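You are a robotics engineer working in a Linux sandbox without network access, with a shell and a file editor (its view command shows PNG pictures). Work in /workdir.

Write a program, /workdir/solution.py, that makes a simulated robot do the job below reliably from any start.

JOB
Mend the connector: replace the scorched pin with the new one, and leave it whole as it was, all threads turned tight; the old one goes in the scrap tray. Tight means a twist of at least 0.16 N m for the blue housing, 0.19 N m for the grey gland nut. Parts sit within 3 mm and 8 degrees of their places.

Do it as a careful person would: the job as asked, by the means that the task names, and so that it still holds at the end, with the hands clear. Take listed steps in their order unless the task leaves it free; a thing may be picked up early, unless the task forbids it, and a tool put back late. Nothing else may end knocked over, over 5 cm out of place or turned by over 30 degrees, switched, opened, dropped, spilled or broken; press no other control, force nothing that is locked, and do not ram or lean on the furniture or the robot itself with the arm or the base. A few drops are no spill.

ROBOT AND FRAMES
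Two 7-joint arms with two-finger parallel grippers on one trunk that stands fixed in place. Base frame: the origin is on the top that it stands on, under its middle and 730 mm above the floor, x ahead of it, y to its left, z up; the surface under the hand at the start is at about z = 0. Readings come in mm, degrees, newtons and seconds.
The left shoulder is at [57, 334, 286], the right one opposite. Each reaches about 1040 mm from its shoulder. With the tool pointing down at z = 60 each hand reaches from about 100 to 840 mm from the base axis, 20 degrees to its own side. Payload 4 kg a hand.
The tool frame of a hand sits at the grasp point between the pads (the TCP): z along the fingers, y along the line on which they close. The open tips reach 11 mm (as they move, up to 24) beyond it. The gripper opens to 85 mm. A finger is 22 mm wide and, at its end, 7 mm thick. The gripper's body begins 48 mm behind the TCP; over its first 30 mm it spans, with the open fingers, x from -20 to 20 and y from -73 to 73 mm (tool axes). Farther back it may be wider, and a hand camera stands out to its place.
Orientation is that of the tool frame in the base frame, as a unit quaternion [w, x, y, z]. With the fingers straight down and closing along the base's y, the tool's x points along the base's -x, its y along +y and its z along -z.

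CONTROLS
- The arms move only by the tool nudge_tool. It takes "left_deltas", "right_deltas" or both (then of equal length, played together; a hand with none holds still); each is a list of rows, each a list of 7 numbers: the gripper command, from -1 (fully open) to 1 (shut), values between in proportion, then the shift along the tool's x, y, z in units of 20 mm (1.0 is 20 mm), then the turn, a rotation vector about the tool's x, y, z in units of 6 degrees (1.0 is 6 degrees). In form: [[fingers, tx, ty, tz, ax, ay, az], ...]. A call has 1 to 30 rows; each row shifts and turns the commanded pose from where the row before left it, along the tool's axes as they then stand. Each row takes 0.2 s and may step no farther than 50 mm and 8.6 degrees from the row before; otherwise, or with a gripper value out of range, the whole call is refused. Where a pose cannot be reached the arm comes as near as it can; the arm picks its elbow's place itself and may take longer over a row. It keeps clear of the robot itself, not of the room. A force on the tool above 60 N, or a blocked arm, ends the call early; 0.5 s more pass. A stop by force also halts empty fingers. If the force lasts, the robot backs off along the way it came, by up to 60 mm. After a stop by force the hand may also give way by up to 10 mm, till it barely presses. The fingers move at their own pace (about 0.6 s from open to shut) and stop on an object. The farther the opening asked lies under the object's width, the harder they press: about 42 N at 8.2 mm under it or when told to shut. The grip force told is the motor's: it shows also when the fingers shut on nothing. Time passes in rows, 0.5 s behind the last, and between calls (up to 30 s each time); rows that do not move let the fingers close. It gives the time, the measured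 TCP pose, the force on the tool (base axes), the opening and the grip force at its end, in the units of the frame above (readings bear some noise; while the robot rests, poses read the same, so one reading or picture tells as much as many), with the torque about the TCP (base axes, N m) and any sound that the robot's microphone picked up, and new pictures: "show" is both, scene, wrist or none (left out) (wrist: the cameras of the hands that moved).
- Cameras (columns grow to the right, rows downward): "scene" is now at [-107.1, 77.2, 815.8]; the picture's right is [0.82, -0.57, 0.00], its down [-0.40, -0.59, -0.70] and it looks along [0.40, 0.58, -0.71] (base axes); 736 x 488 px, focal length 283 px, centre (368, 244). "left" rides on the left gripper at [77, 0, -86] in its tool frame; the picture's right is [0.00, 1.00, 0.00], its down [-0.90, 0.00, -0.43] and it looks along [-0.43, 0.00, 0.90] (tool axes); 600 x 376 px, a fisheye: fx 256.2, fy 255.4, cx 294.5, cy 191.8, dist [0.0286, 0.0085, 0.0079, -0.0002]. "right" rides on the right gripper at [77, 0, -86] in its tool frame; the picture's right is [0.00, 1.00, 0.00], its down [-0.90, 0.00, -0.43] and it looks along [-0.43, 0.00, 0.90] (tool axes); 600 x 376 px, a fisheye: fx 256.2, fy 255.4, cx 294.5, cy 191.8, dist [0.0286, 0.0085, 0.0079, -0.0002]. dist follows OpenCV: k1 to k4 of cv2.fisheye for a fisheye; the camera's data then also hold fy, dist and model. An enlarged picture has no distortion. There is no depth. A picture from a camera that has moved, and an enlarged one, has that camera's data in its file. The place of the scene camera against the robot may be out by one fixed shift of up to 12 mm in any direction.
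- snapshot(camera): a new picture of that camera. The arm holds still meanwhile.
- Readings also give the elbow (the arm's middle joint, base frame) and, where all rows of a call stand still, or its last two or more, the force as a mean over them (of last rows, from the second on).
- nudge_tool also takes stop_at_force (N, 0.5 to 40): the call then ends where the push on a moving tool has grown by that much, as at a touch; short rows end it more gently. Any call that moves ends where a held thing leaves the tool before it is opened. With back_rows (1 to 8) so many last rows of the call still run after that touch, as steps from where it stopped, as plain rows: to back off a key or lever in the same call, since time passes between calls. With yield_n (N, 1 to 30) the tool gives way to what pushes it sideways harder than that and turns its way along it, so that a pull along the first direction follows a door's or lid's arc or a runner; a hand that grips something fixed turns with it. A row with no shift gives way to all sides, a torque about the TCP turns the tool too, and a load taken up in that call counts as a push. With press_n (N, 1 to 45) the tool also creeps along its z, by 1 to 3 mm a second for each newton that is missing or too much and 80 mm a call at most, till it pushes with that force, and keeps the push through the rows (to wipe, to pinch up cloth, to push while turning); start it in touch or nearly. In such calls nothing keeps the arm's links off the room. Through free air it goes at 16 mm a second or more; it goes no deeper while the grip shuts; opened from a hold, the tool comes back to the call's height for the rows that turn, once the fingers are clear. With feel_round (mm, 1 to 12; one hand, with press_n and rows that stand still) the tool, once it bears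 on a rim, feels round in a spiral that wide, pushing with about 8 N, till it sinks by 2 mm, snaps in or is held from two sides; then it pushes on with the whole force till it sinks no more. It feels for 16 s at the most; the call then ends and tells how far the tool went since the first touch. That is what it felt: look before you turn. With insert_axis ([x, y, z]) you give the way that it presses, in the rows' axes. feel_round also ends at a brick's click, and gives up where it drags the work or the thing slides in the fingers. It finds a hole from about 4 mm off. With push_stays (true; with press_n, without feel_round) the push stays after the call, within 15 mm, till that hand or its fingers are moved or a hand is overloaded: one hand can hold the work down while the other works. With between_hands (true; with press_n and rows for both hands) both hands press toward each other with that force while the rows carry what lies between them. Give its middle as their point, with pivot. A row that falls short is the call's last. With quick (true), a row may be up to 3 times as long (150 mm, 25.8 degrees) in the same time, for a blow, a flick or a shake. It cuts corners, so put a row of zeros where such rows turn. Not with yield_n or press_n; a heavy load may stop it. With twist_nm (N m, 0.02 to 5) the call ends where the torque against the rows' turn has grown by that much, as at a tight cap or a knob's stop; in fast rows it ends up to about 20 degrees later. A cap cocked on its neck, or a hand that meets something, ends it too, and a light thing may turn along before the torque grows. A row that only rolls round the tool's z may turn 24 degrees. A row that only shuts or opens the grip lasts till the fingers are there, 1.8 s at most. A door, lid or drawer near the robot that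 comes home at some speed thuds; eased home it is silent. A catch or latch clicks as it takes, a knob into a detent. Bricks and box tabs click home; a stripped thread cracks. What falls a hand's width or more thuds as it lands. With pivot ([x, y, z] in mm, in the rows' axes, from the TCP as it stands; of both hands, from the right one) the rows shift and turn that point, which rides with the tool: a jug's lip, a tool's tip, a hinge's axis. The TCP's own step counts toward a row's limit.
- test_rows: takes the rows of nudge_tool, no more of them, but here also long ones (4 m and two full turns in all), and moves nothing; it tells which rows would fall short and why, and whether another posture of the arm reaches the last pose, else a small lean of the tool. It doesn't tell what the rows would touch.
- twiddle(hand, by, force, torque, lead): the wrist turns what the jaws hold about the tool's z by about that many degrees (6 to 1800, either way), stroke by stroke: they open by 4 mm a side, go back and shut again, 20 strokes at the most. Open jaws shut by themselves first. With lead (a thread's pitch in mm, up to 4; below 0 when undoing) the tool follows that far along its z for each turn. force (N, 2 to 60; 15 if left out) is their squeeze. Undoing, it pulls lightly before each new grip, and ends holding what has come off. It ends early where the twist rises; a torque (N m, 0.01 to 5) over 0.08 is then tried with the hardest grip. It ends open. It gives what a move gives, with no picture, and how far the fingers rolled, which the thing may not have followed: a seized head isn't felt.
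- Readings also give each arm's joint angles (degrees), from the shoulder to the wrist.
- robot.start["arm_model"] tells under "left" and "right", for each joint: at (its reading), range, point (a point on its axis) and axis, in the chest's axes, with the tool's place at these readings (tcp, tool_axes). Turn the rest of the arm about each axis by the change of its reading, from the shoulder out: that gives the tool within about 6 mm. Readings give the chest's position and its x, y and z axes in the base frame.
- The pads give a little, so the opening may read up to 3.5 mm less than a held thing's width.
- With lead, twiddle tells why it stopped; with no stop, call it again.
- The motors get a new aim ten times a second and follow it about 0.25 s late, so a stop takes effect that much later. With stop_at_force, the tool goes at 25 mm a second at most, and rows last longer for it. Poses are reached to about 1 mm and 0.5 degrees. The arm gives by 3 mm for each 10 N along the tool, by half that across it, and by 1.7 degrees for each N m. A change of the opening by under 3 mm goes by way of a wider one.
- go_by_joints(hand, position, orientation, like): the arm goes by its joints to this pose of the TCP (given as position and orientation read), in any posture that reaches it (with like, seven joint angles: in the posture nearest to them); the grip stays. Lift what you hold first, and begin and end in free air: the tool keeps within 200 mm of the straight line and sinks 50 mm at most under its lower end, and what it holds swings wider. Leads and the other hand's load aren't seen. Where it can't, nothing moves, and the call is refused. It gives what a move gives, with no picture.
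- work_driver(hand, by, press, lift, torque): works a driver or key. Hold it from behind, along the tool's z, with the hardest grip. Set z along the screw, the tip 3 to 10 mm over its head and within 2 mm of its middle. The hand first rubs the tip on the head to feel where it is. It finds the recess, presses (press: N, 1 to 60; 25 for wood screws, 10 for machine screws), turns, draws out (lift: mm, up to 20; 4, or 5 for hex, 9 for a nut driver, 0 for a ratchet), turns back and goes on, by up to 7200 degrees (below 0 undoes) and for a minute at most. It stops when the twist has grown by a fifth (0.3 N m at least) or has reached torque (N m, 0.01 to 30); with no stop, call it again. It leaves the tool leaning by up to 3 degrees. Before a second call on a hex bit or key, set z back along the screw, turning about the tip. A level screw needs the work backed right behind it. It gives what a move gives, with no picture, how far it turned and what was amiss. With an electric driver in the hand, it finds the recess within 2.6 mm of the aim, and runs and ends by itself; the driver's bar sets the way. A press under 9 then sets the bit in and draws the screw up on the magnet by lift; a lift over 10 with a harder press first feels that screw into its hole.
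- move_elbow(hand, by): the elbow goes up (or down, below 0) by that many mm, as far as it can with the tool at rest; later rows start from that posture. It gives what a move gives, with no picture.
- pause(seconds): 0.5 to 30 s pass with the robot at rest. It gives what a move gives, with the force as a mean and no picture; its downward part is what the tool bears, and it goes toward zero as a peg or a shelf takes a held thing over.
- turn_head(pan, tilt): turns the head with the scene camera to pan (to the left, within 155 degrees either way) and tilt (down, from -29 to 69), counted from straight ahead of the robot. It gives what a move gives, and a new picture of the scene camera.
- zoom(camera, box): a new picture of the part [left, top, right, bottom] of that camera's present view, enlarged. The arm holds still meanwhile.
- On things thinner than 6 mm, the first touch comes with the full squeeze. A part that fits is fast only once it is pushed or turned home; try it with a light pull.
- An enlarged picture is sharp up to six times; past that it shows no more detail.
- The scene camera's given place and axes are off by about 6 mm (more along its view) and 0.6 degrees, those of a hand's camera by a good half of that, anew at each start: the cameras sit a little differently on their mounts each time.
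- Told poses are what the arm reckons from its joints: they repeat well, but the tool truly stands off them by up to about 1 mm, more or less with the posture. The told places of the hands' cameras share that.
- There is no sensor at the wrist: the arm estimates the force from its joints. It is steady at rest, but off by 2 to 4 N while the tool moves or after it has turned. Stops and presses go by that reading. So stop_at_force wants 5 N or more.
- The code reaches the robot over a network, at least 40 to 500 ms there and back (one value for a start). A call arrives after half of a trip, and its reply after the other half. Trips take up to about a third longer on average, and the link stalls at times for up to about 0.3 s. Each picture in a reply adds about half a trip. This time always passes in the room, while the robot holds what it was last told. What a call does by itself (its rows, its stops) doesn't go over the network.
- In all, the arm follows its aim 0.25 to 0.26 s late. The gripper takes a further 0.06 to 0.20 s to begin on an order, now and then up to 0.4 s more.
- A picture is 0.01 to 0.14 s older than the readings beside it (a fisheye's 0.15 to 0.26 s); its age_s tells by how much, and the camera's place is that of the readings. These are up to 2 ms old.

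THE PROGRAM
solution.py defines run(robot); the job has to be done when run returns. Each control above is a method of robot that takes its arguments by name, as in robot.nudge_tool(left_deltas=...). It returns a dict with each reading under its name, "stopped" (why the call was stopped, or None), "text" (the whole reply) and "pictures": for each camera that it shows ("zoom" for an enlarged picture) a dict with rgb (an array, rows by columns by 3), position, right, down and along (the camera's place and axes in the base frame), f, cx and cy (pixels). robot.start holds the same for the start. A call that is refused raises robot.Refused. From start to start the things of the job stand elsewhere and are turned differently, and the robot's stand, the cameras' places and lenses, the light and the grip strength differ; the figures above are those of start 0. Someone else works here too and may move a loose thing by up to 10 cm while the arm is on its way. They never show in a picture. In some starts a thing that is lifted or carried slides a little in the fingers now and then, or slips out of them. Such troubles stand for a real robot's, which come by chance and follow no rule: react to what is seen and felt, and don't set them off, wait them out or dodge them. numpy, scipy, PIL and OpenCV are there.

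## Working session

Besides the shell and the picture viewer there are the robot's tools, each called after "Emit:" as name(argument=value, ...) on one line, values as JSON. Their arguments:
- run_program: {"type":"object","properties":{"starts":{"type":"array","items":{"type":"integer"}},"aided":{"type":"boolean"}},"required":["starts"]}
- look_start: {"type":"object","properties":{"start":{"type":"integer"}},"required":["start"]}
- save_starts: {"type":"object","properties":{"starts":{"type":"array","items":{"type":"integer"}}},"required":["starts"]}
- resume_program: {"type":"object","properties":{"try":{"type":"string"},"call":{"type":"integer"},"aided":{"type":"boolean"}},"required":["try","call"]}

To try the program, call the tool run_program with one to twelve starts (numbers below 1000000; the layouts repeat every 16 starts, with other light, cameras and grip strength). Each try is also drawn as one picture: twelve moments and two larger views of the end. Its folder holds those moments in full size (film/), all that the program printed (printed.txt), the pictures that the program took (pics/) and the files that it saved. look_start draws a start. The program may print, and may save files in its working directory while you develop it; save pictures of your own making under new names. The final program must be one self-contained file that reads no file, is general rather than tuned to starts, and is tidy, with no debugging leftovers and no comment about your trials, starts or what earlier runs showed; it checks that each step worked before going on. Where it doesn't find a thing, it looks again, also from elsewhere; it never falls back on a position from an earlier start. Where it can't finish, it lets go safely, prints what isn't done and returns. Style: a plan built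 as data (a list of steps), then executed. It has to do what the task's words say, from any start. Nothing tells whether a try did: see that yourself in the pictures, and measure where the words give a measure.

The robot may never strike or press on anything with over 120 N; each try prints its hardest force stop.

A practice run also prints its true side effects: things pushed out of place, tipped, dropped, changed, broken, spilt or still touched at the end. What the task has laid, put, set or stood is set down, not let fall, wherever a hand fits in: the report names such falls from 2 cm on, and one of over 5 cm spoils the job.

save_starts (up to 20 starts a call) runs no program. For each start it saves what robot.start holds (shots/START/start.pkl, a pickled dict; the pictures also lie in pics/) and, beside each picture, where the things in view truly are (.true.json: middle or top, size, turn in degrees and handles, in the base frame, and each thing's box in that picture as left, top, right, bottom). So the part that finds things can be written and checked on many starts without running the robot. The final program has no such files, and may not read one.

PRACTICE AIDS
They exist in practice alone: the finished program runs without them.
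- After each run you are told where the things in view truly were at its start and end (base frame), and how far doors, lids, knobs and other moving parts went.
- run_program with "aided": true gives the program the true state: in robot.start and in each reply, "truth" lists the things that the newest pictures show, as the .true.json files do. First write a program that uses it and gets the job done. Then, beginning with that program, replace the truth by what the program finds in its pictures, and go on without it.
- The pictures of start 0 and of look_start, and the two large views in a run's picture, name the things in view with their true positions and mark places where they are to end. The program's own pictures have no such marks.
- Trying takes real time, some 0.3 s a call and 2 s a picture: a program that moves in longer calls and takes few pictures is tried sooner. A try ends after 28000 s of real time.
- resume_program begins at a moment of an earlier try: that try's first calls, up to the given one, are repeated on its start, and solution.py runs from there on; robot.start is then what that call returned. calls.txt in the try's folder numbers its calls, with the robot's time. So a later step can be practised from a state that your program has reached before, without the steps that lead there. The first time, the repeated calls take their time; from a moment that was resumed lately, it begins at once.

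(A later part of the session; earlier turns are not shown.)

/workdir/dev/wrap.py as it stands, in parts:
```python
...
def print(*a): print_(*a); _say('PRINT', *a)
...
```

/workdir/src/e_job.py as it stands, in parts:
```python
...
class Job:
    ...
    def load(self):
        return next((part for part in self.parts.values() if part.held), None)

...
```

```bash
cd /workdir && sed -n 420,830p src/e_job.py
```

```text
        """Undoes the held housing stroke by stroke, until a light pull finds it free."""
        hand, housing = self.hand, self.housing
        risen = housing.pose.at[2] - self.seat(housing).at[2]
        risen = max(risen, THREAD) if self.thread_left >= FULL_THREAD else risen
        for _ in range(10):
            stroke, start = STROKE, hand.aim.at
            if risen > THREAD - .5:
                housing.held = hand.tool.inverse() @ self.seat(housing).shifted(UP * risen)
                self.thread_left = FULL_THREAD
                if hand.feel(UP * 8, .7, 7.):
                    return
                self.check_grip()
                hand.move(start, pace=2)
                stroke, risen = STROKE / 4, THREAD
            self.wind(hand.easy_yaw - STROKE / 2)
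            if hand.asked_width:
                hand.fingers(0)
            if not hand.twist(-stroke, LEAD):
                raise Trouble(hand.stopped or 'the arm fell short')
            risen += LEAD * stroke / 360
        raise Trouble('the housing does not come off its thread')

    def take(self, part):
        """Gets the part into the hand, so that it can be held upright, and lifts it free."""
        hand = self.hand
        if part.lost:
            self.search(part)
        screwed = part is self.housing and part.seated
        if not part.held and not part.stands:
            self.grasp_fallen(part)
        elif not part.held:
            self.grasp(part, hand.easy_yaw - STROKE / 2 if screwed else None)
        if screwed:
            self.unscrew()
        pose = hand.tool @ part.held
        free = self.board + 30 * (apart(pose.at, self.block.at) < 30)
        if apart(pose.at, self.base.at) < 30 and pose.at[2] > self.board + 15:
            free = self.seat(part).at[2] + part.depth
        rise = free + CLEARANCE - part.lowest(pose)
        if not hand.feel(UP * max(rise, 8), 5., 12.):
            self.check_grip()
            raise Trouble(f'the {part.name} is caught')
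        part.seated = False
        self.check_hold()
        if part is not self.old_pin and not PITCHES[0] - 4 < part.pitch < PITCHES[1] + 4:
            self.lay_aside(part)
            raise Trouble(f'the {part.name} had to be laid down for a better grip')

    def laying_arc(self, part, point, yaw, pitch):
        """The TCP's way that lays the part on the point; an upright pin is stood on its tip and swung down about it."""
        axes = tool_axes(yaw, pitch)
        axis, reach = axes @ part.held.axis, part.held.inner(UP * 17)[2]
        toward = heading(yaw) * np.sign(axis @ heading(yaw))
        tilt = np.arctan2(axis @ toward, axis[2])
        if part is not self.old_pin or tilt > np.radians(55):
            at = at_height(point - axes @ part.shape.middle(part.held), point[2] + self.hang(pitch))
            return [at + UP * rise for rise in np.linspace(3, -2, 4)]
        tip = point + UP * 1.5 - toward * part.shape.height / 2
        return [tip + reach * (toward * np.sin(angle) + UP * np.cos(angle)) - axes @ part.held.outer(UP * reach)
                for angle in np.linspace(tilt, np.radians(74), 14)]

    def lay(self, part, point, yaws, pitch):
        """Lays the held part down on the point, at the first of the yaws where the hand is clear and in reach."""
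        hand, skin = self.hand, self.skin(part)
        skin = skin[skin[:, 2] > point[2] + TRAY.height]
        for yaw in yaws:
            arc = self.laying_arc(part, point, yaw, pitch)
            stances = [(at, yaw, pitch) for at in (arc[0], arc[len(arc) // 2], arc[-1])]
            if all(self.room_for_hand(skin, *stance, part.opening) >= 12 for stance in stances) and hand.reaches(*stances):
                break
        else:
            raise Trouble(f'there is no way to lay the {part.name} down')
        self.fly_over(arc[0] + UP * 30, yaw, pitch)
        self.check_grip()
        self.lower(arc[0] + UP * 3)
        hand.play([Pose(at, hand.aim.axes) for at in arc], stop_at_force=12.)
        part.pose = hand.tool @ part.held
        hand.fingers(part.opening)
        part.held, part.lost = None, True
        hand.move(hand.aim.at + UP * 30, pace=10)

    def lay_aside(self, part):
        """Lays a part that is held crosswise on the open board, pointing so that it can be stood up from there."""
        point = self.free_spot(part, 95).at
        pitch = float(np.clip(part.pitch - np.sign(part.pitch) * part.lying, LEAN, -LEAN))
        yaws = (yaw for yaw in self.hand.easy_yaw + np.array([0, 45, -45, 90, -90, 135, -135, 170, -170])
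                if self.slanted_grips(part, part.resting(tool_axes(yaw, pitch) @ part.held.axes, point), True))
        self.lay(part, point, yaws, pitch)

    def stance(self, part, foot, yaw):
        """The hand's place, yaw and pitch that hold the part upright with its foot there."""
        pitch = part.pitch * (abs(part.pitch) > .8)
        facing = bearing(tool_axes(yaw, pitch) @ part.held.axes[:, 0])
        if part is self.keeper and apart(foot, self.base.at) < 20:
            yaw += nearest_angle(self.base.yaw - facing, 0, 120)
        elif part is self.liner and apart(foot, self.base.at) < 20 and abs(pitch) < 12:
            as_before = nearest_angle(yaw + part.facing - facing, self.hand.easy_yaw)
            yaw = as_before if abs(as_before - self.hand.easy_yaw) < 150 else yaw
        return foot - tool_axes(yaw, pitch) @ part.held.at, yaw, pitch

    def slanted_yaw(self, part, foot):
        """The yaw with the most room at which the arm can stand a part there that it holds at a slant."""
        hand, skin = self.hand, self.skin(part)
        stances = [self.stance(part, foot, hand.easy_yaw + turned) for turned in sorted(range(-165, 166, 15), key=abs)]
        for at, yaw, pitch in sorted(stances, key=lambda stance: -self.room_for_hand(skin, *stance, part.opening)):
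            if hand.reaches((at + UP * 100, yaw, pitch), (at, yaw, pitch)):
                return yaw
        raise Trouble(f'the arm cannot stand the {part.name} up')

    def put(self, part, spot=None):
        """Sets the held part down on a spot of the board or, with none, into the connector."""
        hand = self.hand
        thread = UP * THREAD * (part is self.housing)
        goal = spot or self.seat(part).shifted(thread)
        depth = 0. if spot else part.depth - thread[2]
        yaw = self.best_yaw(part, goal) if abs(part.pitch) < 12 else self.slanted_yaw(part, goal.at)
        self.fly_over(*self.stance(part, goal.at + UP * (depth + CLEARANCE), yaw))
        for nudge in ((0, 0, 0), (0, 0, 0), (1, 0, 0), (-1, 0, 0), (0, 1, 0), (0, -1, 0)):
            view = self.check_hold(42)
            if not spot:
                if not self.refit_base(view):
                    self.find_base()
                    raise Trouble('the connector was not where it had been')
                goal = self.seat(part).shifted(thread + nudge)
            at, yaw, pitch = self.stance(part, goal.at, yaw)
            hand.move(at_height(at, max(at[2] + depth + 4, hand.aim.at[2])), yaw, pitch, 8)
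            halts = [depth + 4, 5] if depth and part.width > 20 else [depth + 4]
            for halt in halts:
                if not hand.feel(UP * (at[2] + halt - hand.aim.at[2]), 4., 9.):
                    break
                hand.settle(part.held.at, goal.at, 2. if spot else .45)
            else:
                hand.feel(-UP * (halts[-1] + 6), 2.5)
            self.check_hold()
            if part.pose.at[2] < goal.at[2] + (1.8 if abs(pitch) < 12 else 6) and (spot or apart(part.pose.at, self.seat(part).at) < 1.5):
                break
            hand.move(self.stance(part, at_height(part.pose.at, goal.at[2] + depth + 10), yaw)[0], pace=6)
            if spot:
                self.floor[1][np.linalg.norm(self.floor[0] - spot.at, axis=1) < 50] = 0
                raise Trouble('the place on the board is taken')
        else:
            raise Trouble(f'the {part.name} does not go in')
        part.pose = upright(part.pose.at, part.pose.yaw)
        self.let_go()
        part.seated = not spot
        if not self.remeasure(part, 2.) or part.pose.at[2] > goal.at[2] + 2:
            part.lost = True
            raise Trouble(f'the {part.name} does not sit where it was put')

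    def let_go(self):
        hand, part = self.hand, self.load
        hand.fingers(part.opening)
        part.held = None
        hand.move(hand.aim.at - hand.aim.axis * (part.shape.height + 12 + finger_reach(part.opening) - part.grip), pace=12)

    # ------------------------------------------------------------ the steps

    def find_connector(self):
        """Finds the connector from afar, then goes round it to calibrate the hand's camera on it."""
        foot = BOARD_LEVEL + self.housing.seat[2]
        sightings = [] if self.hand else [View(picture) for picture in self.robot.start['pictures'].values()]
        pans = [0, 50, -50, 100, -100]
        while True:
            guess, quality = best_fit(found for view in sightings for found in blue_housings(view, foot))
            if quality > .33:
                break
            if not pans:
                raise Trouble('the connector is not to be seen')
            sightings = [View(self.robot.turn_head(pan=pans.pop(0), tilt=45)['pictures']['scene'])]
        hand = self.hand = self.hand or Hand(self.robot, 'left' if guess.at[1] > 0 else 'right')
        hand.fingers(85)
        hand.move(at_height(guess.at, max(hand.aim.at[2], foot + 240)), pitch=0)
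        hand.note_posture()
        hand.move(guess.at + UP * 200, hand.easy_yaw + 135)
        guess, quality = best_fit(scan(hand.snapshot(), HOUSING, guess, 140, 2.5))
        if quality < .35:
            raise Trouble('the connector is not where it seemed to be')
        close, self.views = [], []
        for turned, pitch in ((135, 0), (45, 0), (45, 22), (-45, 22), (-45, 0), (-135, 0)):
            yaw = hand.easy_yaw + turned
            hand.move(guess.at + UP * 125 + heading(yaw) * pitch * .8, yaw, pitch)
            close.append(hand.look(guess.at + UP * 55, 55))
            if not pitch:
                self.views.append(hand.snapshot())
        hand.mount, pose, quality = calibrate(close, HOUSING, guess)
        if quality < .7:
            hand.mount = None
            raise Trouble('the views of the connector do not agree')
        for view in self.views:
            view.correct(hand.mount)
        self.set_base(upright(pose.at - self.housing.seat, hand.easy_yaw + 180))

    def survey(self):
        """Finds the tray, the new pin and the bare part of the board."""
        hand, views = self.hand, self.views
        if not views:
            for turned in (-135, -45, 45, 135):
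                self.fly_over(self.base.at + UP * 230, hand.easy_yaw + turned)
                views.append(hand.snapshot())
        self.views = []
        self.floor = bare_board(views, self.base.at)
        trays = [(apart(tray.at, view.camera.at), tray) for view in views for tray in [find_tray(view, self.base.at, 320)] if tray]
        if not trays:
            raise Trouble('the scrap tray is not to be seen')
        self.tray = min(trays, key=lambda entry: entry[0])[1]
        stocked, others = NEW_PIN + BLOCK.moved(-2 * UP), [(HOUSING, self.housing.pose)]
        guesses = [pose for view in views for pose, _ in scan(view, stocked, upright(self.base.at + 2 * UP), 240, 1.3, others)[:6]]

        def agreement(pose):
            return sum(found.quality for found in ranking(scan(view, stocked, pose, 1.3, 1.3, others) for view in views)[:3])

        for guess in sorted(guesses, key=agreement, reverse=True):
            if np.linalg.norm(self.floor[0] - guess.at, axis=1).min() > 20:
                continue
            self.block, self.new_pin.pose = guess.shifted(-2 * UP), guess
            self.fly_over(guess.at + UP * 150, hand.easy_yaw)
            if self.remeasure(self.new_pin):
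                self.block = self.new_pin.pose.shifted(-2 * UP)
                return
        self.block = self.new_pin.pose = None
        raise Trouble('the new pin is not to be seen')

    def park(self, name):
        part = self.parts[name]
        if part.lost:
            self.search(part)
        if part.held or not part.stands or apart(part.pose.at, self.base.at) < 95:
            self.take(part)
            self.put(part, self.free_spot(part, 95 if part is self.housing else 40))

    def tell_pins(self):
        """Finds how the pins stand, and which of them is the scorched one."""
        self.fly_over(self.base.at + UP * 135, self.hand.easy_yaw)
        self.hand.fingers(self.liner.opening)
        view = self.hand.look(self.base.at + UP * 75, 42)
        shape = SHROUD + GOOD_PINS + ANY_PIN.moved(self.old_pin.seat) + KEEPER.moved(self.keeper.seat)
        best = best_fit(fit([view], shape, upright(self.base.at, yaw), [2, 2, .1, 0, 0, 6]) for yaw in range(0, 120, 8))
        if best.quality < .6:
            self.find_base()
            raise Trouble('the pins are not to be seen')
        cap = np.array([2.7 * heading(angle) + UP * 84 for angle in range(0, 360, 30)])
        shine = [np.median(view.colours(best.pose.outer(place + cap)[None])[0, :, :2].sum(-1)) for place in PIN_PLACES]
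        if min(shine) > .65 * np.median(shine):
            self.hand.easy_yaw += 25
            raise Trouble('no pin looks scorched')
        self.set_base(upright(at_height(best.pose.at, self.board), best.pose.yaw + 120 * int(np.argmin(shine))))

    def look_at_tray(self):
        for turned in (35, -35, 0):
            self.fly_over(self.tray.at + UP * 160, self.hand.easy_yaw + turned, LEAN)
            tray = find_tray(self.hand.snapshot(), self.tray.at, 200)
            if tray:
                self.tray = tray
                return
        raise Trouble('the scrap tray is not to be seen')

    def scrap(self, name):
        """Lays the pin down flat in the tray."""
        hand, pin = self.hand, self.parts[name]
        if not pin.seated and not pin.held and apart(pin.middle, self.tray.at) < 70 and self.lies_in_tray(pin):
            return
        self.take(pin)
        self.look_at_tray()
        self.check_hold()
        yaws = sorted(hand.easy_yaw + np.arange(-90, 91, 7.5),
                      key=lambda yaw: abs(nearest_angle(yaw - self.tray.yaw, 0, 180)) + abs(yaw - hand.easy_yaw) / 2)
        self.lay(pin, self.tray.at + UP * TRAY_FLOOR, yaws, LEAN)
        if not self.lies_in_tray(pin):
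            raise Trouble('the scorched pin is not in the tray')

    def lies_in_tray(self, pin):
        self.look_at_tray()
        view, floor = self.hand.look(self.tray.at, 75), self.tray.at + UP * TRAY_FLOOR
        guesses = [pin.fallen(way, floor) for way in range(0, 360, 8)]
        pose, quality = best_fit(ranking(scan(view, pin.shape, guess, 40, 2.) for guess in guesses))
        pin.lost = quality < .45 or (np.abs(self.tray.inner(pin.shape.middle(pose))[:2]) > TRAY_SIZE / 2 - 5).any()
        if not pin.lost:
            pin.pose = pose
        return not pin.lost

    def install(self, name):
        part = self.parts[name]
        if part.lost:
            self.search(part)
        thread = THREAD * (part is self.housing)
        if part.held or not part.seated or part.pose.at[2] > self.seat(part).at[2] + thread + 2:
            self.take(part)
            self.put(part)

    def surround(self, height, opening):
        """Brings the open fingers round the connector, that high over the housing's foot."""
        hand, housing = self.hand, self.housing
        self.hover(housing, hand.easy_yaw + STROKE / 2)
        at = housing.pose.at + UP * height
        hand.fingers(opening)
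        hand.move(at_height(at, hand.aim.at[2]))
        self.lower(at)
        hand.settle(np.zeros(3), at, .6)

    def twist_tight(self, squeeze, torque, lead):
        """Turns on with a light squeeze, so that the holder stays, till the twist has been reached."""
        hand, housing = self.hand, self.housing
        for force in (squeeze, squeeze, squeeze, squeeze, 2 * squeeze, 3 * squeeze):
            hand.twiddle(by=40, force=force, torque=torque, lead=lead)
            if hand.stopped:
                break
        tight = 'torque' in (hand.stopped or '')
        hand.fingers(housing.opening)
        self.hover(housing, hand.yaw)
        if not tight:
            raise Trouble('the twist does not rise')

    def tighten_housing(self):
        hand, housing = self.hand, self.housing
        self.install(housing.name)
        self.surround(housing.grip, housing.opening)
        while self.thread_left > 90:
            angle = (self.thread_left - 70) / np.ceil((self.thread_left - 70) / STROKE)
            hand.fingers(0)
            self.thread_left = self.thread_left - angle if hand.twist(angle, LEAD) else 0.
            self.wind(hand.easy_yaw + STROKE / 2)
        housing.pose = self.seat(housing)
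        self.twist_tight(8, .3, LEAD)
        if housing.pose.at[2] > self.seat(housing).at[2] + 3:
            self.take(housing)
            raise Trouble('the housing jammed before it was home')

    def tighten_nut(self):
        self.surround(self.housing.shape.height + 6, 52)
        self.twist_tight(13, .3, 2)

    def stand_clear(self):
        self.hand.move(at_height(self.hand.aim.at, self.board + 280))

    # ------------------------------------------------------------ after trouble

    def recover(self):
        """Takes note of a lost load, and lifts an empty hand out of the work."""
        if not self.hand or not self.base:
            return
        hand = self.hand
        try:
            self.check_grip()
        except Trouble as trouble:
            print(f'  {trouble}')
        if not self.load:
            hand.resync()
            hand.feel(UP * max(self.safe_level(hand.aim.at, hand.aim.at, hand.pitch) - hand.aim.at[2], 5), 5., 15.)
        if hand.cramped and not (self.load and self.load.seated):
            hand.feel(UP * max(self.board + 300 - hand.aim.at[2], 5), 10., 15.)
            hand.relax(self.base.at + UP * 300)

    def give_up(self):
        """Sets down what is held, and stands clear."""
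        part = self.load
        if part and not part.seated and not part.is_pin:
            try:
                self.put(part, self.free_spot(part, 40))
            except (Trouble, self.robot.Refused):
                self.recover()
        if self.load:
            self.hand.feel(-UP * (self.hand.aim.at[2] - self.board), 4.)
            self.let_go()
        if self.base:
            self.stand_clear()


PLAN = [
    ('find the connector', Job.find_connector),
    ('find the tray, the new pin and room to work', Job.survey),
    ('unscrew the housing and set it aside', Job.park, 'housing'),
    ('set aside the liner with the cord clamp', Job.park, 'liner'),
    ('tell which pin is scorched', Job.tell_pins),
    ('set aside the pin keeper', Job.park, 'keeper'),
    ('lay the scorched pin in the scrap tray', Job.scrap, 'scorched pin'),
    ('put in the new pin', Job.install, 'new pin'),
    ('put back the pin keeper', Job.install, 'keeper'),
    ('put back the liner with the cord clamp', Job.install, 'liner'),
    ('put back the housing', Job.install, 'housing'),
    ('screw the housing tight', Job.tighten_housing),
    ('screw the gland nut tight', Job.tighten_nut),
    ('stand clear', Job.stand_clear),
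]


def carry_out(job, title, action, *arguments):
    """Does one step of the plan, trying again after trouble; tells whether it is done."""
    for attempt in range(ATTEMPTS):
        try:
            if attempt:
                job.recover()
            action(job, *arguments)
            return True
        except (Trouble, job.robot.Refused) as trouble:
            print(f'{title}: {trouble}')
    return False


def run(robot):
    job = Job(robot)
    for number, step in enumerate(PLAN):
        if not carry_out(job, *step):
            carry_out(job, 'let go', Job.give_up)
            print('Not done: ' + '; '.join(title for title, *_ in PLAN[number:-1]))
            return
    print('The connector is mended and the scorched pin lies in the scrap tray.')
```

```bash
cd /workdir && cat dev/wrap.py dev/faults.py dev/sum.py dev/ev.py; ls runs | tail -20
```

```text
# ======== development wrapper (not part of the final program)
import time as _time, pickle as _pk, sys as _sys, traceback as _tb
_LOG = open('log.txt', 'a')
def _say(*a): print_(*a, file=_LOG, flush=True)
print_ = print
def print(*a): print_(*a); _say('PRINT', *a)
_T = {}; _N = [0]; _VIEWS = []
def _r(x, n=1): return np.round(np.asarray(x, float), n).tolist()
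class _Spy:
    def __init__(s, robot): s._r = robot; s.start = robot.start; s.Refused = robot.Refused
    def __getattr__(s, name):
        def call(**k):
            caller = '<'.join(f.name for f in _tb.extract_stack()[-2:-8:-1] if f.name not in ('play', 'carry_out', 'run', '_run', 'wrapped'))
            r = _HOOK(s._r, name, k, caller) if _HOOK else None
            r = r or getattr(s._r, name)(**k); _N[0] += 1
            for t in r.pop('truth', None) or []:
                n = t['name']
                if 'centre' in t and any(x in n for x in ('pin', 'housing', 'clamp', 'liner', 'shroud', 'tray', 'steel')):
                    o = _T.get(n); _T[n] = t
                    if o and (np.abs(np.subtract(o['centre'], t['centre'])).max() > 1.5 or abs(o['tilt'] - t['tilt']) > 1 or abs(o['yaw'] - t['yaw']) > 3):
                        _say('      T', n, t['centre'], t['yaw'], t['tilt'], t['foot_top_z'])
            if 'left_position' in r:
                w, x, y, z = r['left_orientation']; R = Rotation.from_quat([x, y, z, w]).as_matrix(); yaw = bearing(R[:, 1]) - 90
                extra = [l for l in r['text'].split('\n') if not l.startswith(('clock', 'left_', 'right_', 'chest', 'head pan', 'left joints allow', 'right joints allow'))]
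                _say(f"#{_N[0]} {caller[:44]} t={r['clock']:.0f} p={_r(r['left_position'])} yaw={yaw:.0f} pit={np.degrees(np.arctan2(-R[:, 2] @ heading(yaw), -R[2, 2])):.1f} f={_r(r['left_force'], 0)} w={r['left_width']} j={[int(r['left_joint angles'][i]) for i in (0,1,2,6)]}", ' | '.join(extra).split('; the commanded')[0][:200])
            else: _say(f'#{_N[0]} {caller[:44]} {name}', r['text'][:160] if name == 'test_rows' else '')
            return r
        return call
_HOOK = None
_NAMES = {id(v): k for k, v in list(globals().items()) if isinstance(v, Shape)}
_fit, _scan, _cal = fit, scan, calibrate
_BEST = {}
def _flush():
    for k, (n, q, txt) in _BEST.items(): _say(f'      {k} x{n}', txt)
    _BEST.clear()
def _note(key, q, txt):
    n, q0, t0 = _BEST.get(key, (0, -1, ''))
    _BEST[key] = (n + 1, q, txt) if q > q0 else (n + 1, q0, t0)
def fit(views, shape, guess, *a, **k):
    f = _fit(views, shape, guess, *a, **k); view = views[0]
    h = view.tool.inverse() @ f.pose if view.tool else f.pose
    _note('fit ' + _NAMES.get(id(shape), 'mix'), f.quality, f'q={f.quality:.2f} at={_r(f.pose.at)} yaw={f.pose.yaw:.1f} lean={f.pose.lean:.1f} hand={_r(h.at)}')
    return f
_suspects, _tri = suspects, triangulate
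def _dump(kind, views, shape, rest, others):
    _pk.dump(([(v.picture, v.tool.at, v.tool.axes, v.width, v.camera.at, v.camera.axes) for v in views], _NAMES[id(shape)], rest, 0,
              [([tuple(w) for w in o.walls], [tuple(w) for w in o.rings], p.at, p.axes) for o, p in others]), open(f'{kind}{_N[0]}.pkl', 'wb'))
def _txt(shape, r): return f'q={r.quality:.2f} mid={_r(shape.middle(r.pose))} lean={r.pose.lean:.0f} way={bearing(r.pose.axis):.0f}'
def suspects(view, shape, guesses, others, twins):
    _flush(); t = _time.process_time(); r = _suspects(view, shape, guesses, others, twins); _BEST.clear()
    if len(guesses) == 36: _dump('sus', [view], shape, [(g.at, g.axes, x) for g, x in guesses], others)
    _say('   SUSPECTS', _NAMES[id(shape)], len(guesses), ' | '.join(f'{_r(shape.middle(p), 0)} L{p.lean:.0f} w{bearing(p.axis):.0f}' for p in r), f'{_time.process_time() - t:.0f}s')
    return r
def triangulate(views, shape, pose, grid, others):
    _flush(); r = _tri(views, shape, pose, grid, others); _BEST.clear()
    _dump('tri', views, shape, [(pose.at, pose.axes, 0)], others)
    _say('   LOCATE', _NAMES[id(shape)], _txt(shape, r))
    return r
def calibrate(*a):
    m, p, q = _cal(*a); _flush(); _say('   CAL', _r(m.at, 2), _r(turn_vector(m.axes), 2), _r(p.at, 2), round(q, 2)); return m, p, q
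_say0 = _say
def _say(*a):
    if _BEST and not str(a[0]).startswith('      '): _flush()
    _say0(*a)
_run, _carry = run, carry_out
def carry_out(job, title, *a):
    global _JOB
    _JOB = job; _say('STEP', title); return _carry(job, title, *a)
def run(robot):
    for t in robot.start.get('truth', []) or []:
        if 'centre' in t: _T[t['name']] = t
    try: _run(_Spy(robot))
    finally: _say('END')

# ======== development fault injection (not part of the final program)
import random as _random
_rng = _random.Random(); _done = set()
_SLIP = dict(p=1., low=45, high=70, kick=9, only=[('new pin', False)])
def _slip(robot, name, k, caller):
    if name != 'nudge_tool' or not caller.startswith('feel<take') or not _JOB.load: return
    part = _JOB.load; key = (part.name, bool(part.seated))
    if key in _done or (_SLIP['only'] and key not in _SLIP['only']) or abs(_JOB.hand.pitch) > 3: return
    _done.add(key)
    if _rng.random() > _SLIP['p']: return
    h = _rng.uniform(_SLIP['low'], _SLIP['high']); n = int(np.ceil(h / 5))
    free = (part.depth - 6 * (part.name == 'housing') if part.seated else 28 * (part.name == 'new pin')) + 4
    d = heading(_rng.uniform(0, 360)) * _rng.uniform(0, _SLIP['kick']) * (h > free) / 20
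    tilt = _rng.uniform(-1, 1) * _SLIP.get('tilt', 0) * (h > free + 6)
    _say('FAULT slip', key, round(h), _r(d * 20), round(tilt)); print_('FAULT slip', key, round(h))
    robot.nudge_tool(left_deltas=[[1, 0, 0, -h / n / 20, 0, 0, 0]] * n, stop_at_force=12); _N[0] += 1
    loose = 1 - 2 * (part.width + 3.2) / 85
    more = int(np.ceil(max(part.shape.height - part.grip + 28 - h, 10) / 5))
    robot.nudge_tool(left_deltas=[[1, d[0] / 5, d[1] / 5, 0, 0, tilt / 30, 0]] * 5 + [[loose, 0, 0, -.2, 0, 0, 0]] * 3 + [[loose, 0, 0, -.25, 0, 0, 0]] * more + [[loose, 0, 0, 0, 0, -tilt / 30, 0]] * 5); _N[0] += 1
    r = robot.nudge_tool(left_deltas=[[1, 0, 0, 0, 0, 0, 0]])
    r['stopped'] = 'the held thing left the tool'
    return r
_HOOK = _slip
import sys,glob,re,os
for d in sorted(glob.glob('/workdir/runs/%s_*'%sys.argv[1]), key=lambda x:int(x.split('start')[-1])):
    L=open(d+'/log.txt').read().split('\n') if os.path.exists(d+'/log.txt') else []
    t=[re.search(r' t=(\d+)',l) for l in L]; t=[m.group(1) for m in t if m]
    print('==',os.path.basename(d),'t=',t[-1:] , 'calls',sum(l.startswith('#') for l in L))
    step=''
    for i,l in enumerate(L):
        if l.startswith('STEP'): step=l[5:]
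        if l.startswith('PRINT') and 'is mended' not in l: print('   ',i+1,l[:200])
        m=re.search(r'fit (\w+) x(\d+) q=([\d.]+)',l)
        if m and float(m.group(3))<float(sys.argv[2] if len(sys.argv)>2 else .7): print('   ',i+1,step[:22],l.strip()[:110])
        if 'CAL' in l and float(l.split()[-1])<.9: print('   ',l)
        if 'fall short' in l: print('   ',i+1,'short')
    import collections
    c=collections.Counter()
    for l in L:
        if l.startswith('STEP'): step=l[5:]
        if re.match(r'#\d+ look<check_hold<put',l): c[step]+=1
    print('    puts:',{k:v for k,v in c.items() if v!=2})
import sys,glob,re
# events of a batch: faults, prints, searches and the truth beside them
for d in sorted(glob.glob('/workdir/runs/%s*'%sys.argv[1]), key=lambda x:int(x.split('start')[-1])):
    print('==',d); T={}
    for i,l in enumerate(open(d+'/log.txt')):
        l=l.rstrip()
        m=re.match(r'\s+T (.*?) (\[.*)',l)
        if m: T[m.group(1)]=m.group(2)
        if l.startswith(('FAULT','PRINT')): print(i+1,l[:130])
        if 'LOCATE' in l:
            n={'HOUSING':['blue housing'],'LINER':['white liner','black cord clamp'],'KEEPER':['red pin keeper'],'OLD_PIN':['scorched pin'],'NEW_PIN':['new pin']}[l.split()[1]]
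            print(i+1,l.strip(),' | T',*[T.get(x) for x in n])
026_start1
026_start2
026_start3
026_start4
027_start1
027_start2
027_start3
027_start4
028_start5
028_start6
028_start7
028_start8
029_start1
029_start2
029_start3
029_start4
030_start5
030_start6
030_start7
030_start8
```

```bash
cd /workdir && grep -n "FAULT\|PRINT\|LOCATE\|STEP" runs/030_start5/log.txt | head -40; awk '/LOCATE/{c++} c>=3' runs/030_start5/log.txt | head -70 | cut -c1-260
```

```text
1:STEP find the connector
24:STEP find the tray, the new pin and room to work
28:STEP unscrew the housing and set it aside
80:STEP set aside the liner with the cord clamp
117:STEP tell which pin is scorched
123:STEP set aside the pin keeper
153:STEP lay the scorched pin in the scrap tray
196:STEP put in the new pin
205:FAULT slip ('new pin', False) 54 [-2.5, 0.7, 0.0] 0
209:PRINT put in the new pin: the new pin slipped out of the fingers
268:   LOCATE NEW_PIN q=0.67 mid=[412.7, 362.5, 7.6] lean=86 way=176
277:PRINT put in the new pin: something is in the way of the hand
322:   LOCATE NEW_PIN q=0.97 mid=[413.1, 361.1, 6.5] lean=86 way=179
347:PRINT put in the new pin: there is no way to lay the new pin down
358:PRINT put in the new pin: there is no way to lay the new pin down
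369:PRINT put in the new pin: there is no way to lay the new pin down
380:PRINT put in the new pin: there is no way to lay the new pin down
391:PRINT put in the new pin: there is no way to lay the new pin down
402:PRINT put in the new pin: there is no way to lay the new pin down
403:STEP let go
410:PRINT Not done: put in the new pin; put back the pin keeper; put back the liner with the cord clamp; put back the housing; screw the housing tight; screw the gland nut tight
```

```bash
cd /workdir && ls runs/030_start5 runs/030_start5/film; cat runs/030_start5/printed.txt | head -30; python3 -c "
import json
d=json.load(open('shots/5/pics/000_scene.true.json')) if False else None
import glob
print(glob.glob('shots/5/*'), glob.glob('shots/5/pics/*'))
"
```

```text
runs/030_start5:
calls.txt
film
film.png
log.txt
pics
printed.txt
solution.py
sus161.pkl
sus166.pkl
sus196.pkl
sus201.pkl
tri173.pkl
tri204.pkl

runs/030_start5/film:
00_0s.png
01_19s.png
02_43s.png
03_73s.png
04_99s.png
05_121s.png
06_160s.png
07_189s.png
08_224s.png
09_268s.png
10_325s.png
11_367s.png
FAULT slip ('new pin', False) 54
put in the new pin: the new pin slipped out of the fingers
put in the new pin: something is in the way of the hand
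put in the new pin: there is no way to lay the new pin down
put in the new pin: there is no way to lay the new pin down
put in the new pin: there is no way to lay the new pin down
put in the new pin: there is no way to lay the new pin down
put in the new pin: there is no way to lay the new pin down
put in the new pin: there is no way to lay the new pin down
Not done: put in the new pin; put back the pin keeper; put back the liner with the cord clamp; put back the housing; screw the housing tight; screw the gland nut tight
['shots/5/start.pkl', 'shots/5/pics'] ['shots/5/pics/000_scene.png', 'shots/5/pics/000_left.json', 'shots/5/pics/000_left.png', 'shots/5/pics/000_scene.json', 'shots/5/pics/000_scene.true.json', 'shots/5/pics/000_right.true.json', 'shots/5/pics/000_right.png', 'shots/5/pics/000_left.true.json', 'shots/5/pics/000_right.json']
```

```bash
cd /workdir && sed -n 262,360p runs/030_start5/log.txt | cut -c1-250
```

```text
#170 look<sight<search<install zoom 
      fit NEW_PIN x2 q=0.19 at=[360.6, 567.7, 14.5] yaw=-52.6 lean=86.4 hand=[99.5, -103.8, 210.4]
#171 look<sight<search<install zoom 
      fit NEW_PIN x2 q=0.48 at=[397.7, 362.1, 9.2] yaw=1.2 lean=86.4 hand=[-8.5, 75.1, 214.7]
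#172 move<fly_over<overview<search<install t=283 p=[413.4, 363.1, 224.5] yaw=-59 pit=0.2 f=[-1.0, 2.0, 2.0] w=85.1 j=[0, 11, 6, -114] 
#173 look<search<install zoom 
   LOCATE NEW_PIN q=0.67 mid=[412.7, 362.5, 7.6] lean=86 way=176
#174 reaches<slanted_grips<grasp_fallen<take<inst test_rows left hand would fall short: row 4, 5 (row 4: joint 4 at its end (1 is at the shoulder); short by 6.0 mm and 1.0 degrees; no clear posture reaches the last pose 
#175 reaches<slanted_grips<grasp_fallen<take<inst test_rows every row is in reach
#176 reaches<slanted_grips<grasp_fallen<take<inst test_rows every row is in reach
#177 reaches<slanted_grips<grasp_fallen<take<inst test_rows every row is in reach
#178 fingers<grasp_fallen<take<install t=286 p=[413.4, 363.3, 224.6] yaw=-59 pit=0.2 f=[-1.0, 3.0, 2.0] w=16.3 j=[0, 11, 6, -114] 
#179 move<fly_over<grasp_fallen<take<install t=290 p=[416.0, 362.5, 84.3] yaw=-183 pit=-0.2 f=[1.0, 1.0, 0.0] w=16.3 j=[-20, 28, -19, -8] 
#180 feel<lower<grasp_fallen<take<install t=293 p=[417.2, 363.0, 44.8] yaw=-183 pit=-0.2 f=[-1.0, -0.0, 1.0] w=16.3 j=[-17, 34, -15, -11] stopped in row 10 (left hand): the force on the tool changed by as much as was asked
#181 move<lower<grasp_fallen<take<install t=294 p=[416.9, 362.7, 54.0] yaw=-183 pit=-0.1 f=[-1.0, -2.0, 0.0] w=16.3 j=[-17, 32, -16, -10] 
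PRINT put in the new pin: something is in the way of the hand
#182 feel<recover t=296 p=[416.3, 362.3, 83.7] yaw=-184 pit=-0.0 f=[-0.0, 2.0, -0.0] w=16.3 j=[-19, 28, -19, -8] 
#183 feel<rise<overview<search<install t=302 p=[416.9, 362.4, 224.0] yaw=-184 pit=0.1 f=[-0.0, -2.0, 0.0] w=16.3 j=[-25, 14, -24, 1] 
#184 move<fly_over<overview<search<install t=305 p=[411.9, 362.2, 223.5] yaw=-139 pit=0.2 f=[0.0, 0.0, -0.0] w=16.3 j=[-18, 12, -16, -39] 
#185 fingers<overview<search<install t=306 p=[411.8, 362.2, 223.3] yaw=-139 pit=0.1 f=[0.0, 0.0, -0.0] w=85.1 j=[-18, 12, -16, -39] 
#186 look<sight<search<install zoom 
   SUSPECTS BRASS_PIN 8  0s
   SUSPECTS BRASS_PIN 1 [510.0, 418.0, 39.0] L0 w0 | [428.0, 362.0, 39.0] L0 w0 | [499.0, 442.0, 39.0] L0 w0 | [452.0, 393.0, 39.0] L0 w0 | [546.0, 371.0, 39.0] L0 w0 0s
#187 look<sight<search<install zoom 
      fit NEW_PIN x2 q=0.34 at=[508.8, 418.3, 7.8] yaw=0.0 lean=1.2 hand=[108.0, 21.0, 215.7]
#188 look<sight<search<install zoom 
      fit NEW_PIN x2 q=0.42 at=[428.8, 361.8, 8.3] yaw=0.0 lean=1.9 hand=[10.5, 11.4, 214.7]
#189 look<sight<search<install zoom 
      fit NEW_PIN x2 q=0.30 at=[498.9, 439.8, 7.3] yaw=-0.1 lean=3.5 hand=[114.5, -1.7, 216.1]
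#190 look<sight<search<install zoom 
      fit NEW_PIN x2 q=0.24 at=[453.7, 391.8, 7.6] yaw=-0.0 lean=0.9 hand=[49.0, 5.0, 215.6]
#191 look<sight<search<install zoom 
      fit NEW_PIN x2 q=0.31 at=[544.2, 371.0, 7.6] yaw=0.0 lean=1.5 hand=[103.8, 80.0, 216.0]
   SUSPECTS BRASS_PIN 16 [362.0, 424.0, 53.0] L20 w-0 | [371.0, 422.0, 74.0] L20 w-0 | [351.0, 413.0, 53.0] L20 w-90 | [355.0, 411.0, 74.0] L20 w-45 | [344.0, 440.0, 74.0] L20 w45 0s
#192 look<sight<search<install zoom 
      fit NEW_PIN x2 q=0.30 at=[350.1, 428.1, 24.5] yaw=-1.2 lean=20.9 hand=[-5.5, -90.2, 198.2]
#193 look<sight<search<install zoom 
      fit NEW_PIN x2 q=0.24 at=[361.4, 419.5, 43.1] yaw=1.2 lean=19.7 hand=[-2.5, -76.2, 179.7]
#194 look<sight<search<install zoom 
      fit NEW_PIN x2 q=0.25 at=[350.8, 424.0, 24.7] yaw=-0.8 lean=19.9 hand=[-7.7, -86.6, 198.0]
#195 look<sight<search<install zoom 
      fit NEW_PIN x2 q=0.37 at=[346.2, 422.4, 46.0] yaw=2.0 lean=23.3 hand=[-12.1, -88.4, 176.7]
#196 look<sight<search<install zoom 
      fit NEW_PIN x2 q=0.21 at=[335.9, 432.2, 44.1] yaw=-3.0 lean=20.9 hand=[-13.5, -102.5, 178.5]
   SUSPECTS BRASS_PIN 36 [413.0, 372.0, 59.0] L86 w180 | [387.0, 369.0, 59.0] L86 w10 | [411.0, 372.0, 59.0] L86 w-20 | [311.0, 396.0, 59.0] L86 w10 | [333.0, 425.0, 59.0] L86 w0 2s
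#197 look<sight<search<install zoom 
      fit NEW_PIN x2 q=0.41 at=[444.7, 369.9, 56.2] yaw=177.2 lean=85.9 hand=[28.0, 15.8, 166.9]
#198 look<sight<search<install zoom 
      fit NEW_PIN x2 q=0.27 at=[357.6, 366.1, 57.0] yaw=7.7 lean=85.9 hand=[-40.3, -38.3, 165.8]
#199 look<sight<search<install zoom 
      fit NEW_PIN x2 q=0.30 at=[382.9, 382.3, 55.9] yaw=-20.8 lean=86.5 hand=[-10.5, -34.0, 166.9]
#200 look<sight<search<install zoom 
      fit NEW_PIN x2 q=0.18 at=[281.8, 390.9, 58.1] yaw=9.7 lean=86.9 hand=[-81.4, -106.7, 164.3]
#201 look<sight<search<install zoom 
      fit NEW_PIN x2 q=0.19 at=[302.9, 424.3, 55.1] yaw=0.8 lean=85.2 hand=[-43.6, -118.2, 167.4]
   SUSPECTS BRASS_PIN 36 [415.0, 362.0, 15.0] L86 w180 | [313.0, 222.0, 15.0] L86 w40 | [430.0, 362.0, 15.0] L86 w0 | [446.0, 364.0, 15.0] L86 w-160 | [321.0, 222.0, 15.0] L86 w30 11s
#202 look<sight<search<install zoom 
      fit NEW_PIN x2 q=0.96 at=[444.2, 360.7, 5.0] yaw=179.2 lean=86.1 hand=[21.4, 22.3, 218.2]
#203 move<fly_over<overview<search<install t=328 p=[412.4, 360.6, 223.9] yaw=-59 pit=0.1 f=[-1.0, 2.0, 1.0] w=85.1 j=[-10, 12, -6, -117] 
#204 look<search<install zoom 
   LOCATE NEW_PIN q=0.97 mid=[413.1, 361.1, 6.5] lean=86 way=179
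#205 reaches<slanted_grips<grasp_fallen<take<inst test_rows left hand would fall short: row 4, 5 (row 4: joint 4 at its end (1 is at the shoulder); short by 7.0 mm and 2.0 degrees; no clear posture reaches the last pose 
#206 reaches<slanted_grips<grasp_fallen<take<inst test_rows every row is in reach
#207 reaches<slanted_grips<grasp_fallen<take<inst test_rows every row is in reach
#208 reaches<slanted_grips<grasp_fallen<take<inst test_rows every row is in reach
#209 fingers<grasp_fallen<take<install t=331 p=[412.4, 360.7, 223.9] yaw=-59 pit=0.1 f=[-1.0, 2.0, 1.0] w=16.6 j=[-10, 12, -5, -117] 
#210 move<fly_over<grasp_fallen<take<install t=335 p=[428.4, 360.9, 83.9] yaw=-181 pit=0.2 f=[-1.0, -1.0, 0.0] w=16.6 j=[-25, 31, -27, -18] 
#211 feel<lower<grasp_fallen<take<install t=338 p=[429.3, 361.4, 37.9] yaw=-181 pit=0.3 f=[0.0, 2.0, 7.0] w=16.3 j=[-21, 36, -22, -22] 
#212 feel<lower<grasp_fallen<take<install t=339 p=[431.9, 362.1, 36.1] yaw=-181 pit=0.6 f=[3.0, 4.0, 9.0] w=16.3 j=[-21, 37, -21, -22] 
#213 settle<grasp_fallen<take<install t=340 p=[430.1, 360.6, 36.6] yaw=-181 pit=0.7 f=[4.0, 3.0, 10.0] w=16.6 j=[-20, 37, -21, -22] 
#214 settle<grasp_fallen<take<install t=341 p=[429.4, 360.6, 36.5] yaw=-181 pit=0.7 f=[4.0, 3.0, 10.0] w=16.6 j=[-20, 36, -21, -22] 
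#215 settle<grasp_fallen<take<install t=342 p=[428.6, 361.3, 36.8] yaw=-181 pit=0.6 f=[4.0, 4.0, 11.0] w=16.3 j=[-20, 36, -21, -22] 
#216 feel<grasp_fallen<take<install t=344 p=[424.7, 359.7, 23.9] yaw=-181 pit=0.1 f=[0.0, -1.0, 1.0] w=16.6 j=[-19, 38, -20, -23] stopped in row 7 (left hand): the force on the tool changed by as much as was asked
#217 move<grasp_fallen<take<install t=344 p=[421.2, 359.4, 23.7] yaw=-181 pit=0.1 f=[0.0, -0.0, -0.0] w=16.6 j=[-19, 38, -19, -23] 
#218 fingers<close_on<grasp_fallen<take<install t=346 p=[421.2, 359.3, 23.8] yaw=-181 pit=0.1 f=[1.0, -0.0, 0.0] w=6.1 j=[-19, 38, -19, -23] 
      T new pin [412.0, 359.0, 29.0] 89.0 87 [21.0, 37.0]
#219 feel<take<install t=347 p=[421.7, 359.2, 47.6] yaw=-181 pit=0.1 f=[-1.0, -0.0, 1.0] w=6.1 j=[-21, 35, -22, -21] 
#220 look<check_hold<take<install zoom 
      fit NEW_PIN x1 q=0.92 at=[444.2, 359.2, 27.7] yaw=-178.1 lean=87.3 hand=[21.4, 0.5, 19.6]
#221 reaches<slanted_grips<<genexpr><lay<lay_asid test_rows every row is in reach
#222 reaches<slanted_grips<<genexpr><lay<lay_asid test_rows every row is in reach
#223 reaches<slanted_grips<<genexpr><lay<lay_asid test_rows every row is in reach
#224 reaches<slanted_grips<<genexpr><lay<lay_asid test_rows every row is in reach
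#225 reaches<slanted_grips<<genexpr><lay<lay_asid test_rows left hand would fall short: row 4, 5 (row 4: joint 6 at its end (1 is at the shoulder); short by 30.0 mm and 2.0 degrees; no clear posture reaches the last pose
#226 reaches<slanted_grips<<genexpr><lay<lay_asid test_rows left hand would fall short: row 4, 5 (row 4: joint 6 at its end (1 is at the shoulder); short by 30.0 mm and 2.0 degrees; no clear posture reaches the last pose
PRINT put in the new pin: there is no way to lay the new pin down
      T new pin [412.0, 359.0, 37.0] 89.0 87 [29.0, 45.0]
#227 feel<take<install t=349 p=[421.1, 359.5, 56.1] yaw=-181 pit=0.1 f=[1.0, -0.0, -1.0] w=6.1 j=[-22, 34, -23, -20] 
#228 look<check_hold<take<install zoom 
      fit NEW_PIN x1 q=0.92 at=[443.4, 359.6, 35.5] yaw=-178.6 lean=87.1 hand=[21.2, 0.6, 20.1]
#229 reaches<slanted_grips<<genexpr><lay<lay_asid test_rows every row is in reach
#230 reaches<slanted_grips<<genexpr><lay<lay_asid test_rows every row is in reach
#231 reaches<slanted_grips<<genexpr><lay<lay_asid test_rows every row is in reach
#232 reaches<slanted_grips<<genexpr><lay<lay_asid test_rows every row is in reach
#233 reaches<slanted_grips<<genexpr><lay<lay_asid test_rows left hand would fall short: row 4, 5 (row 4: joint 6 at its end (1 is at the shoulder); short by 30.0 mm and 2.0 degrees; no clear posture reaches the last pose
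#234 reaches<slanted_grips<<genexpr><lay<lay_asid test_rows left hand would fall short: row 4, 5 (row 4: joint 6 at its end (1 is at the shoulder); short by 29.0 mm and 2.0 degrees; no clear posture reaches the last pose
PRINT put in the new pin: there is no way to lay the new pin down
      T new pin [411.0, 359.0, 45.0] 89.0 86 [36.0, 53.0]
#235 feel<take<install t=351 p=[421.0, 359.0, 63.4] yaw=-181 pit=0.1 f=[-1.0, 0.0, -0.0] w=6.1 j=[-22, 33, -24, -19] 
```

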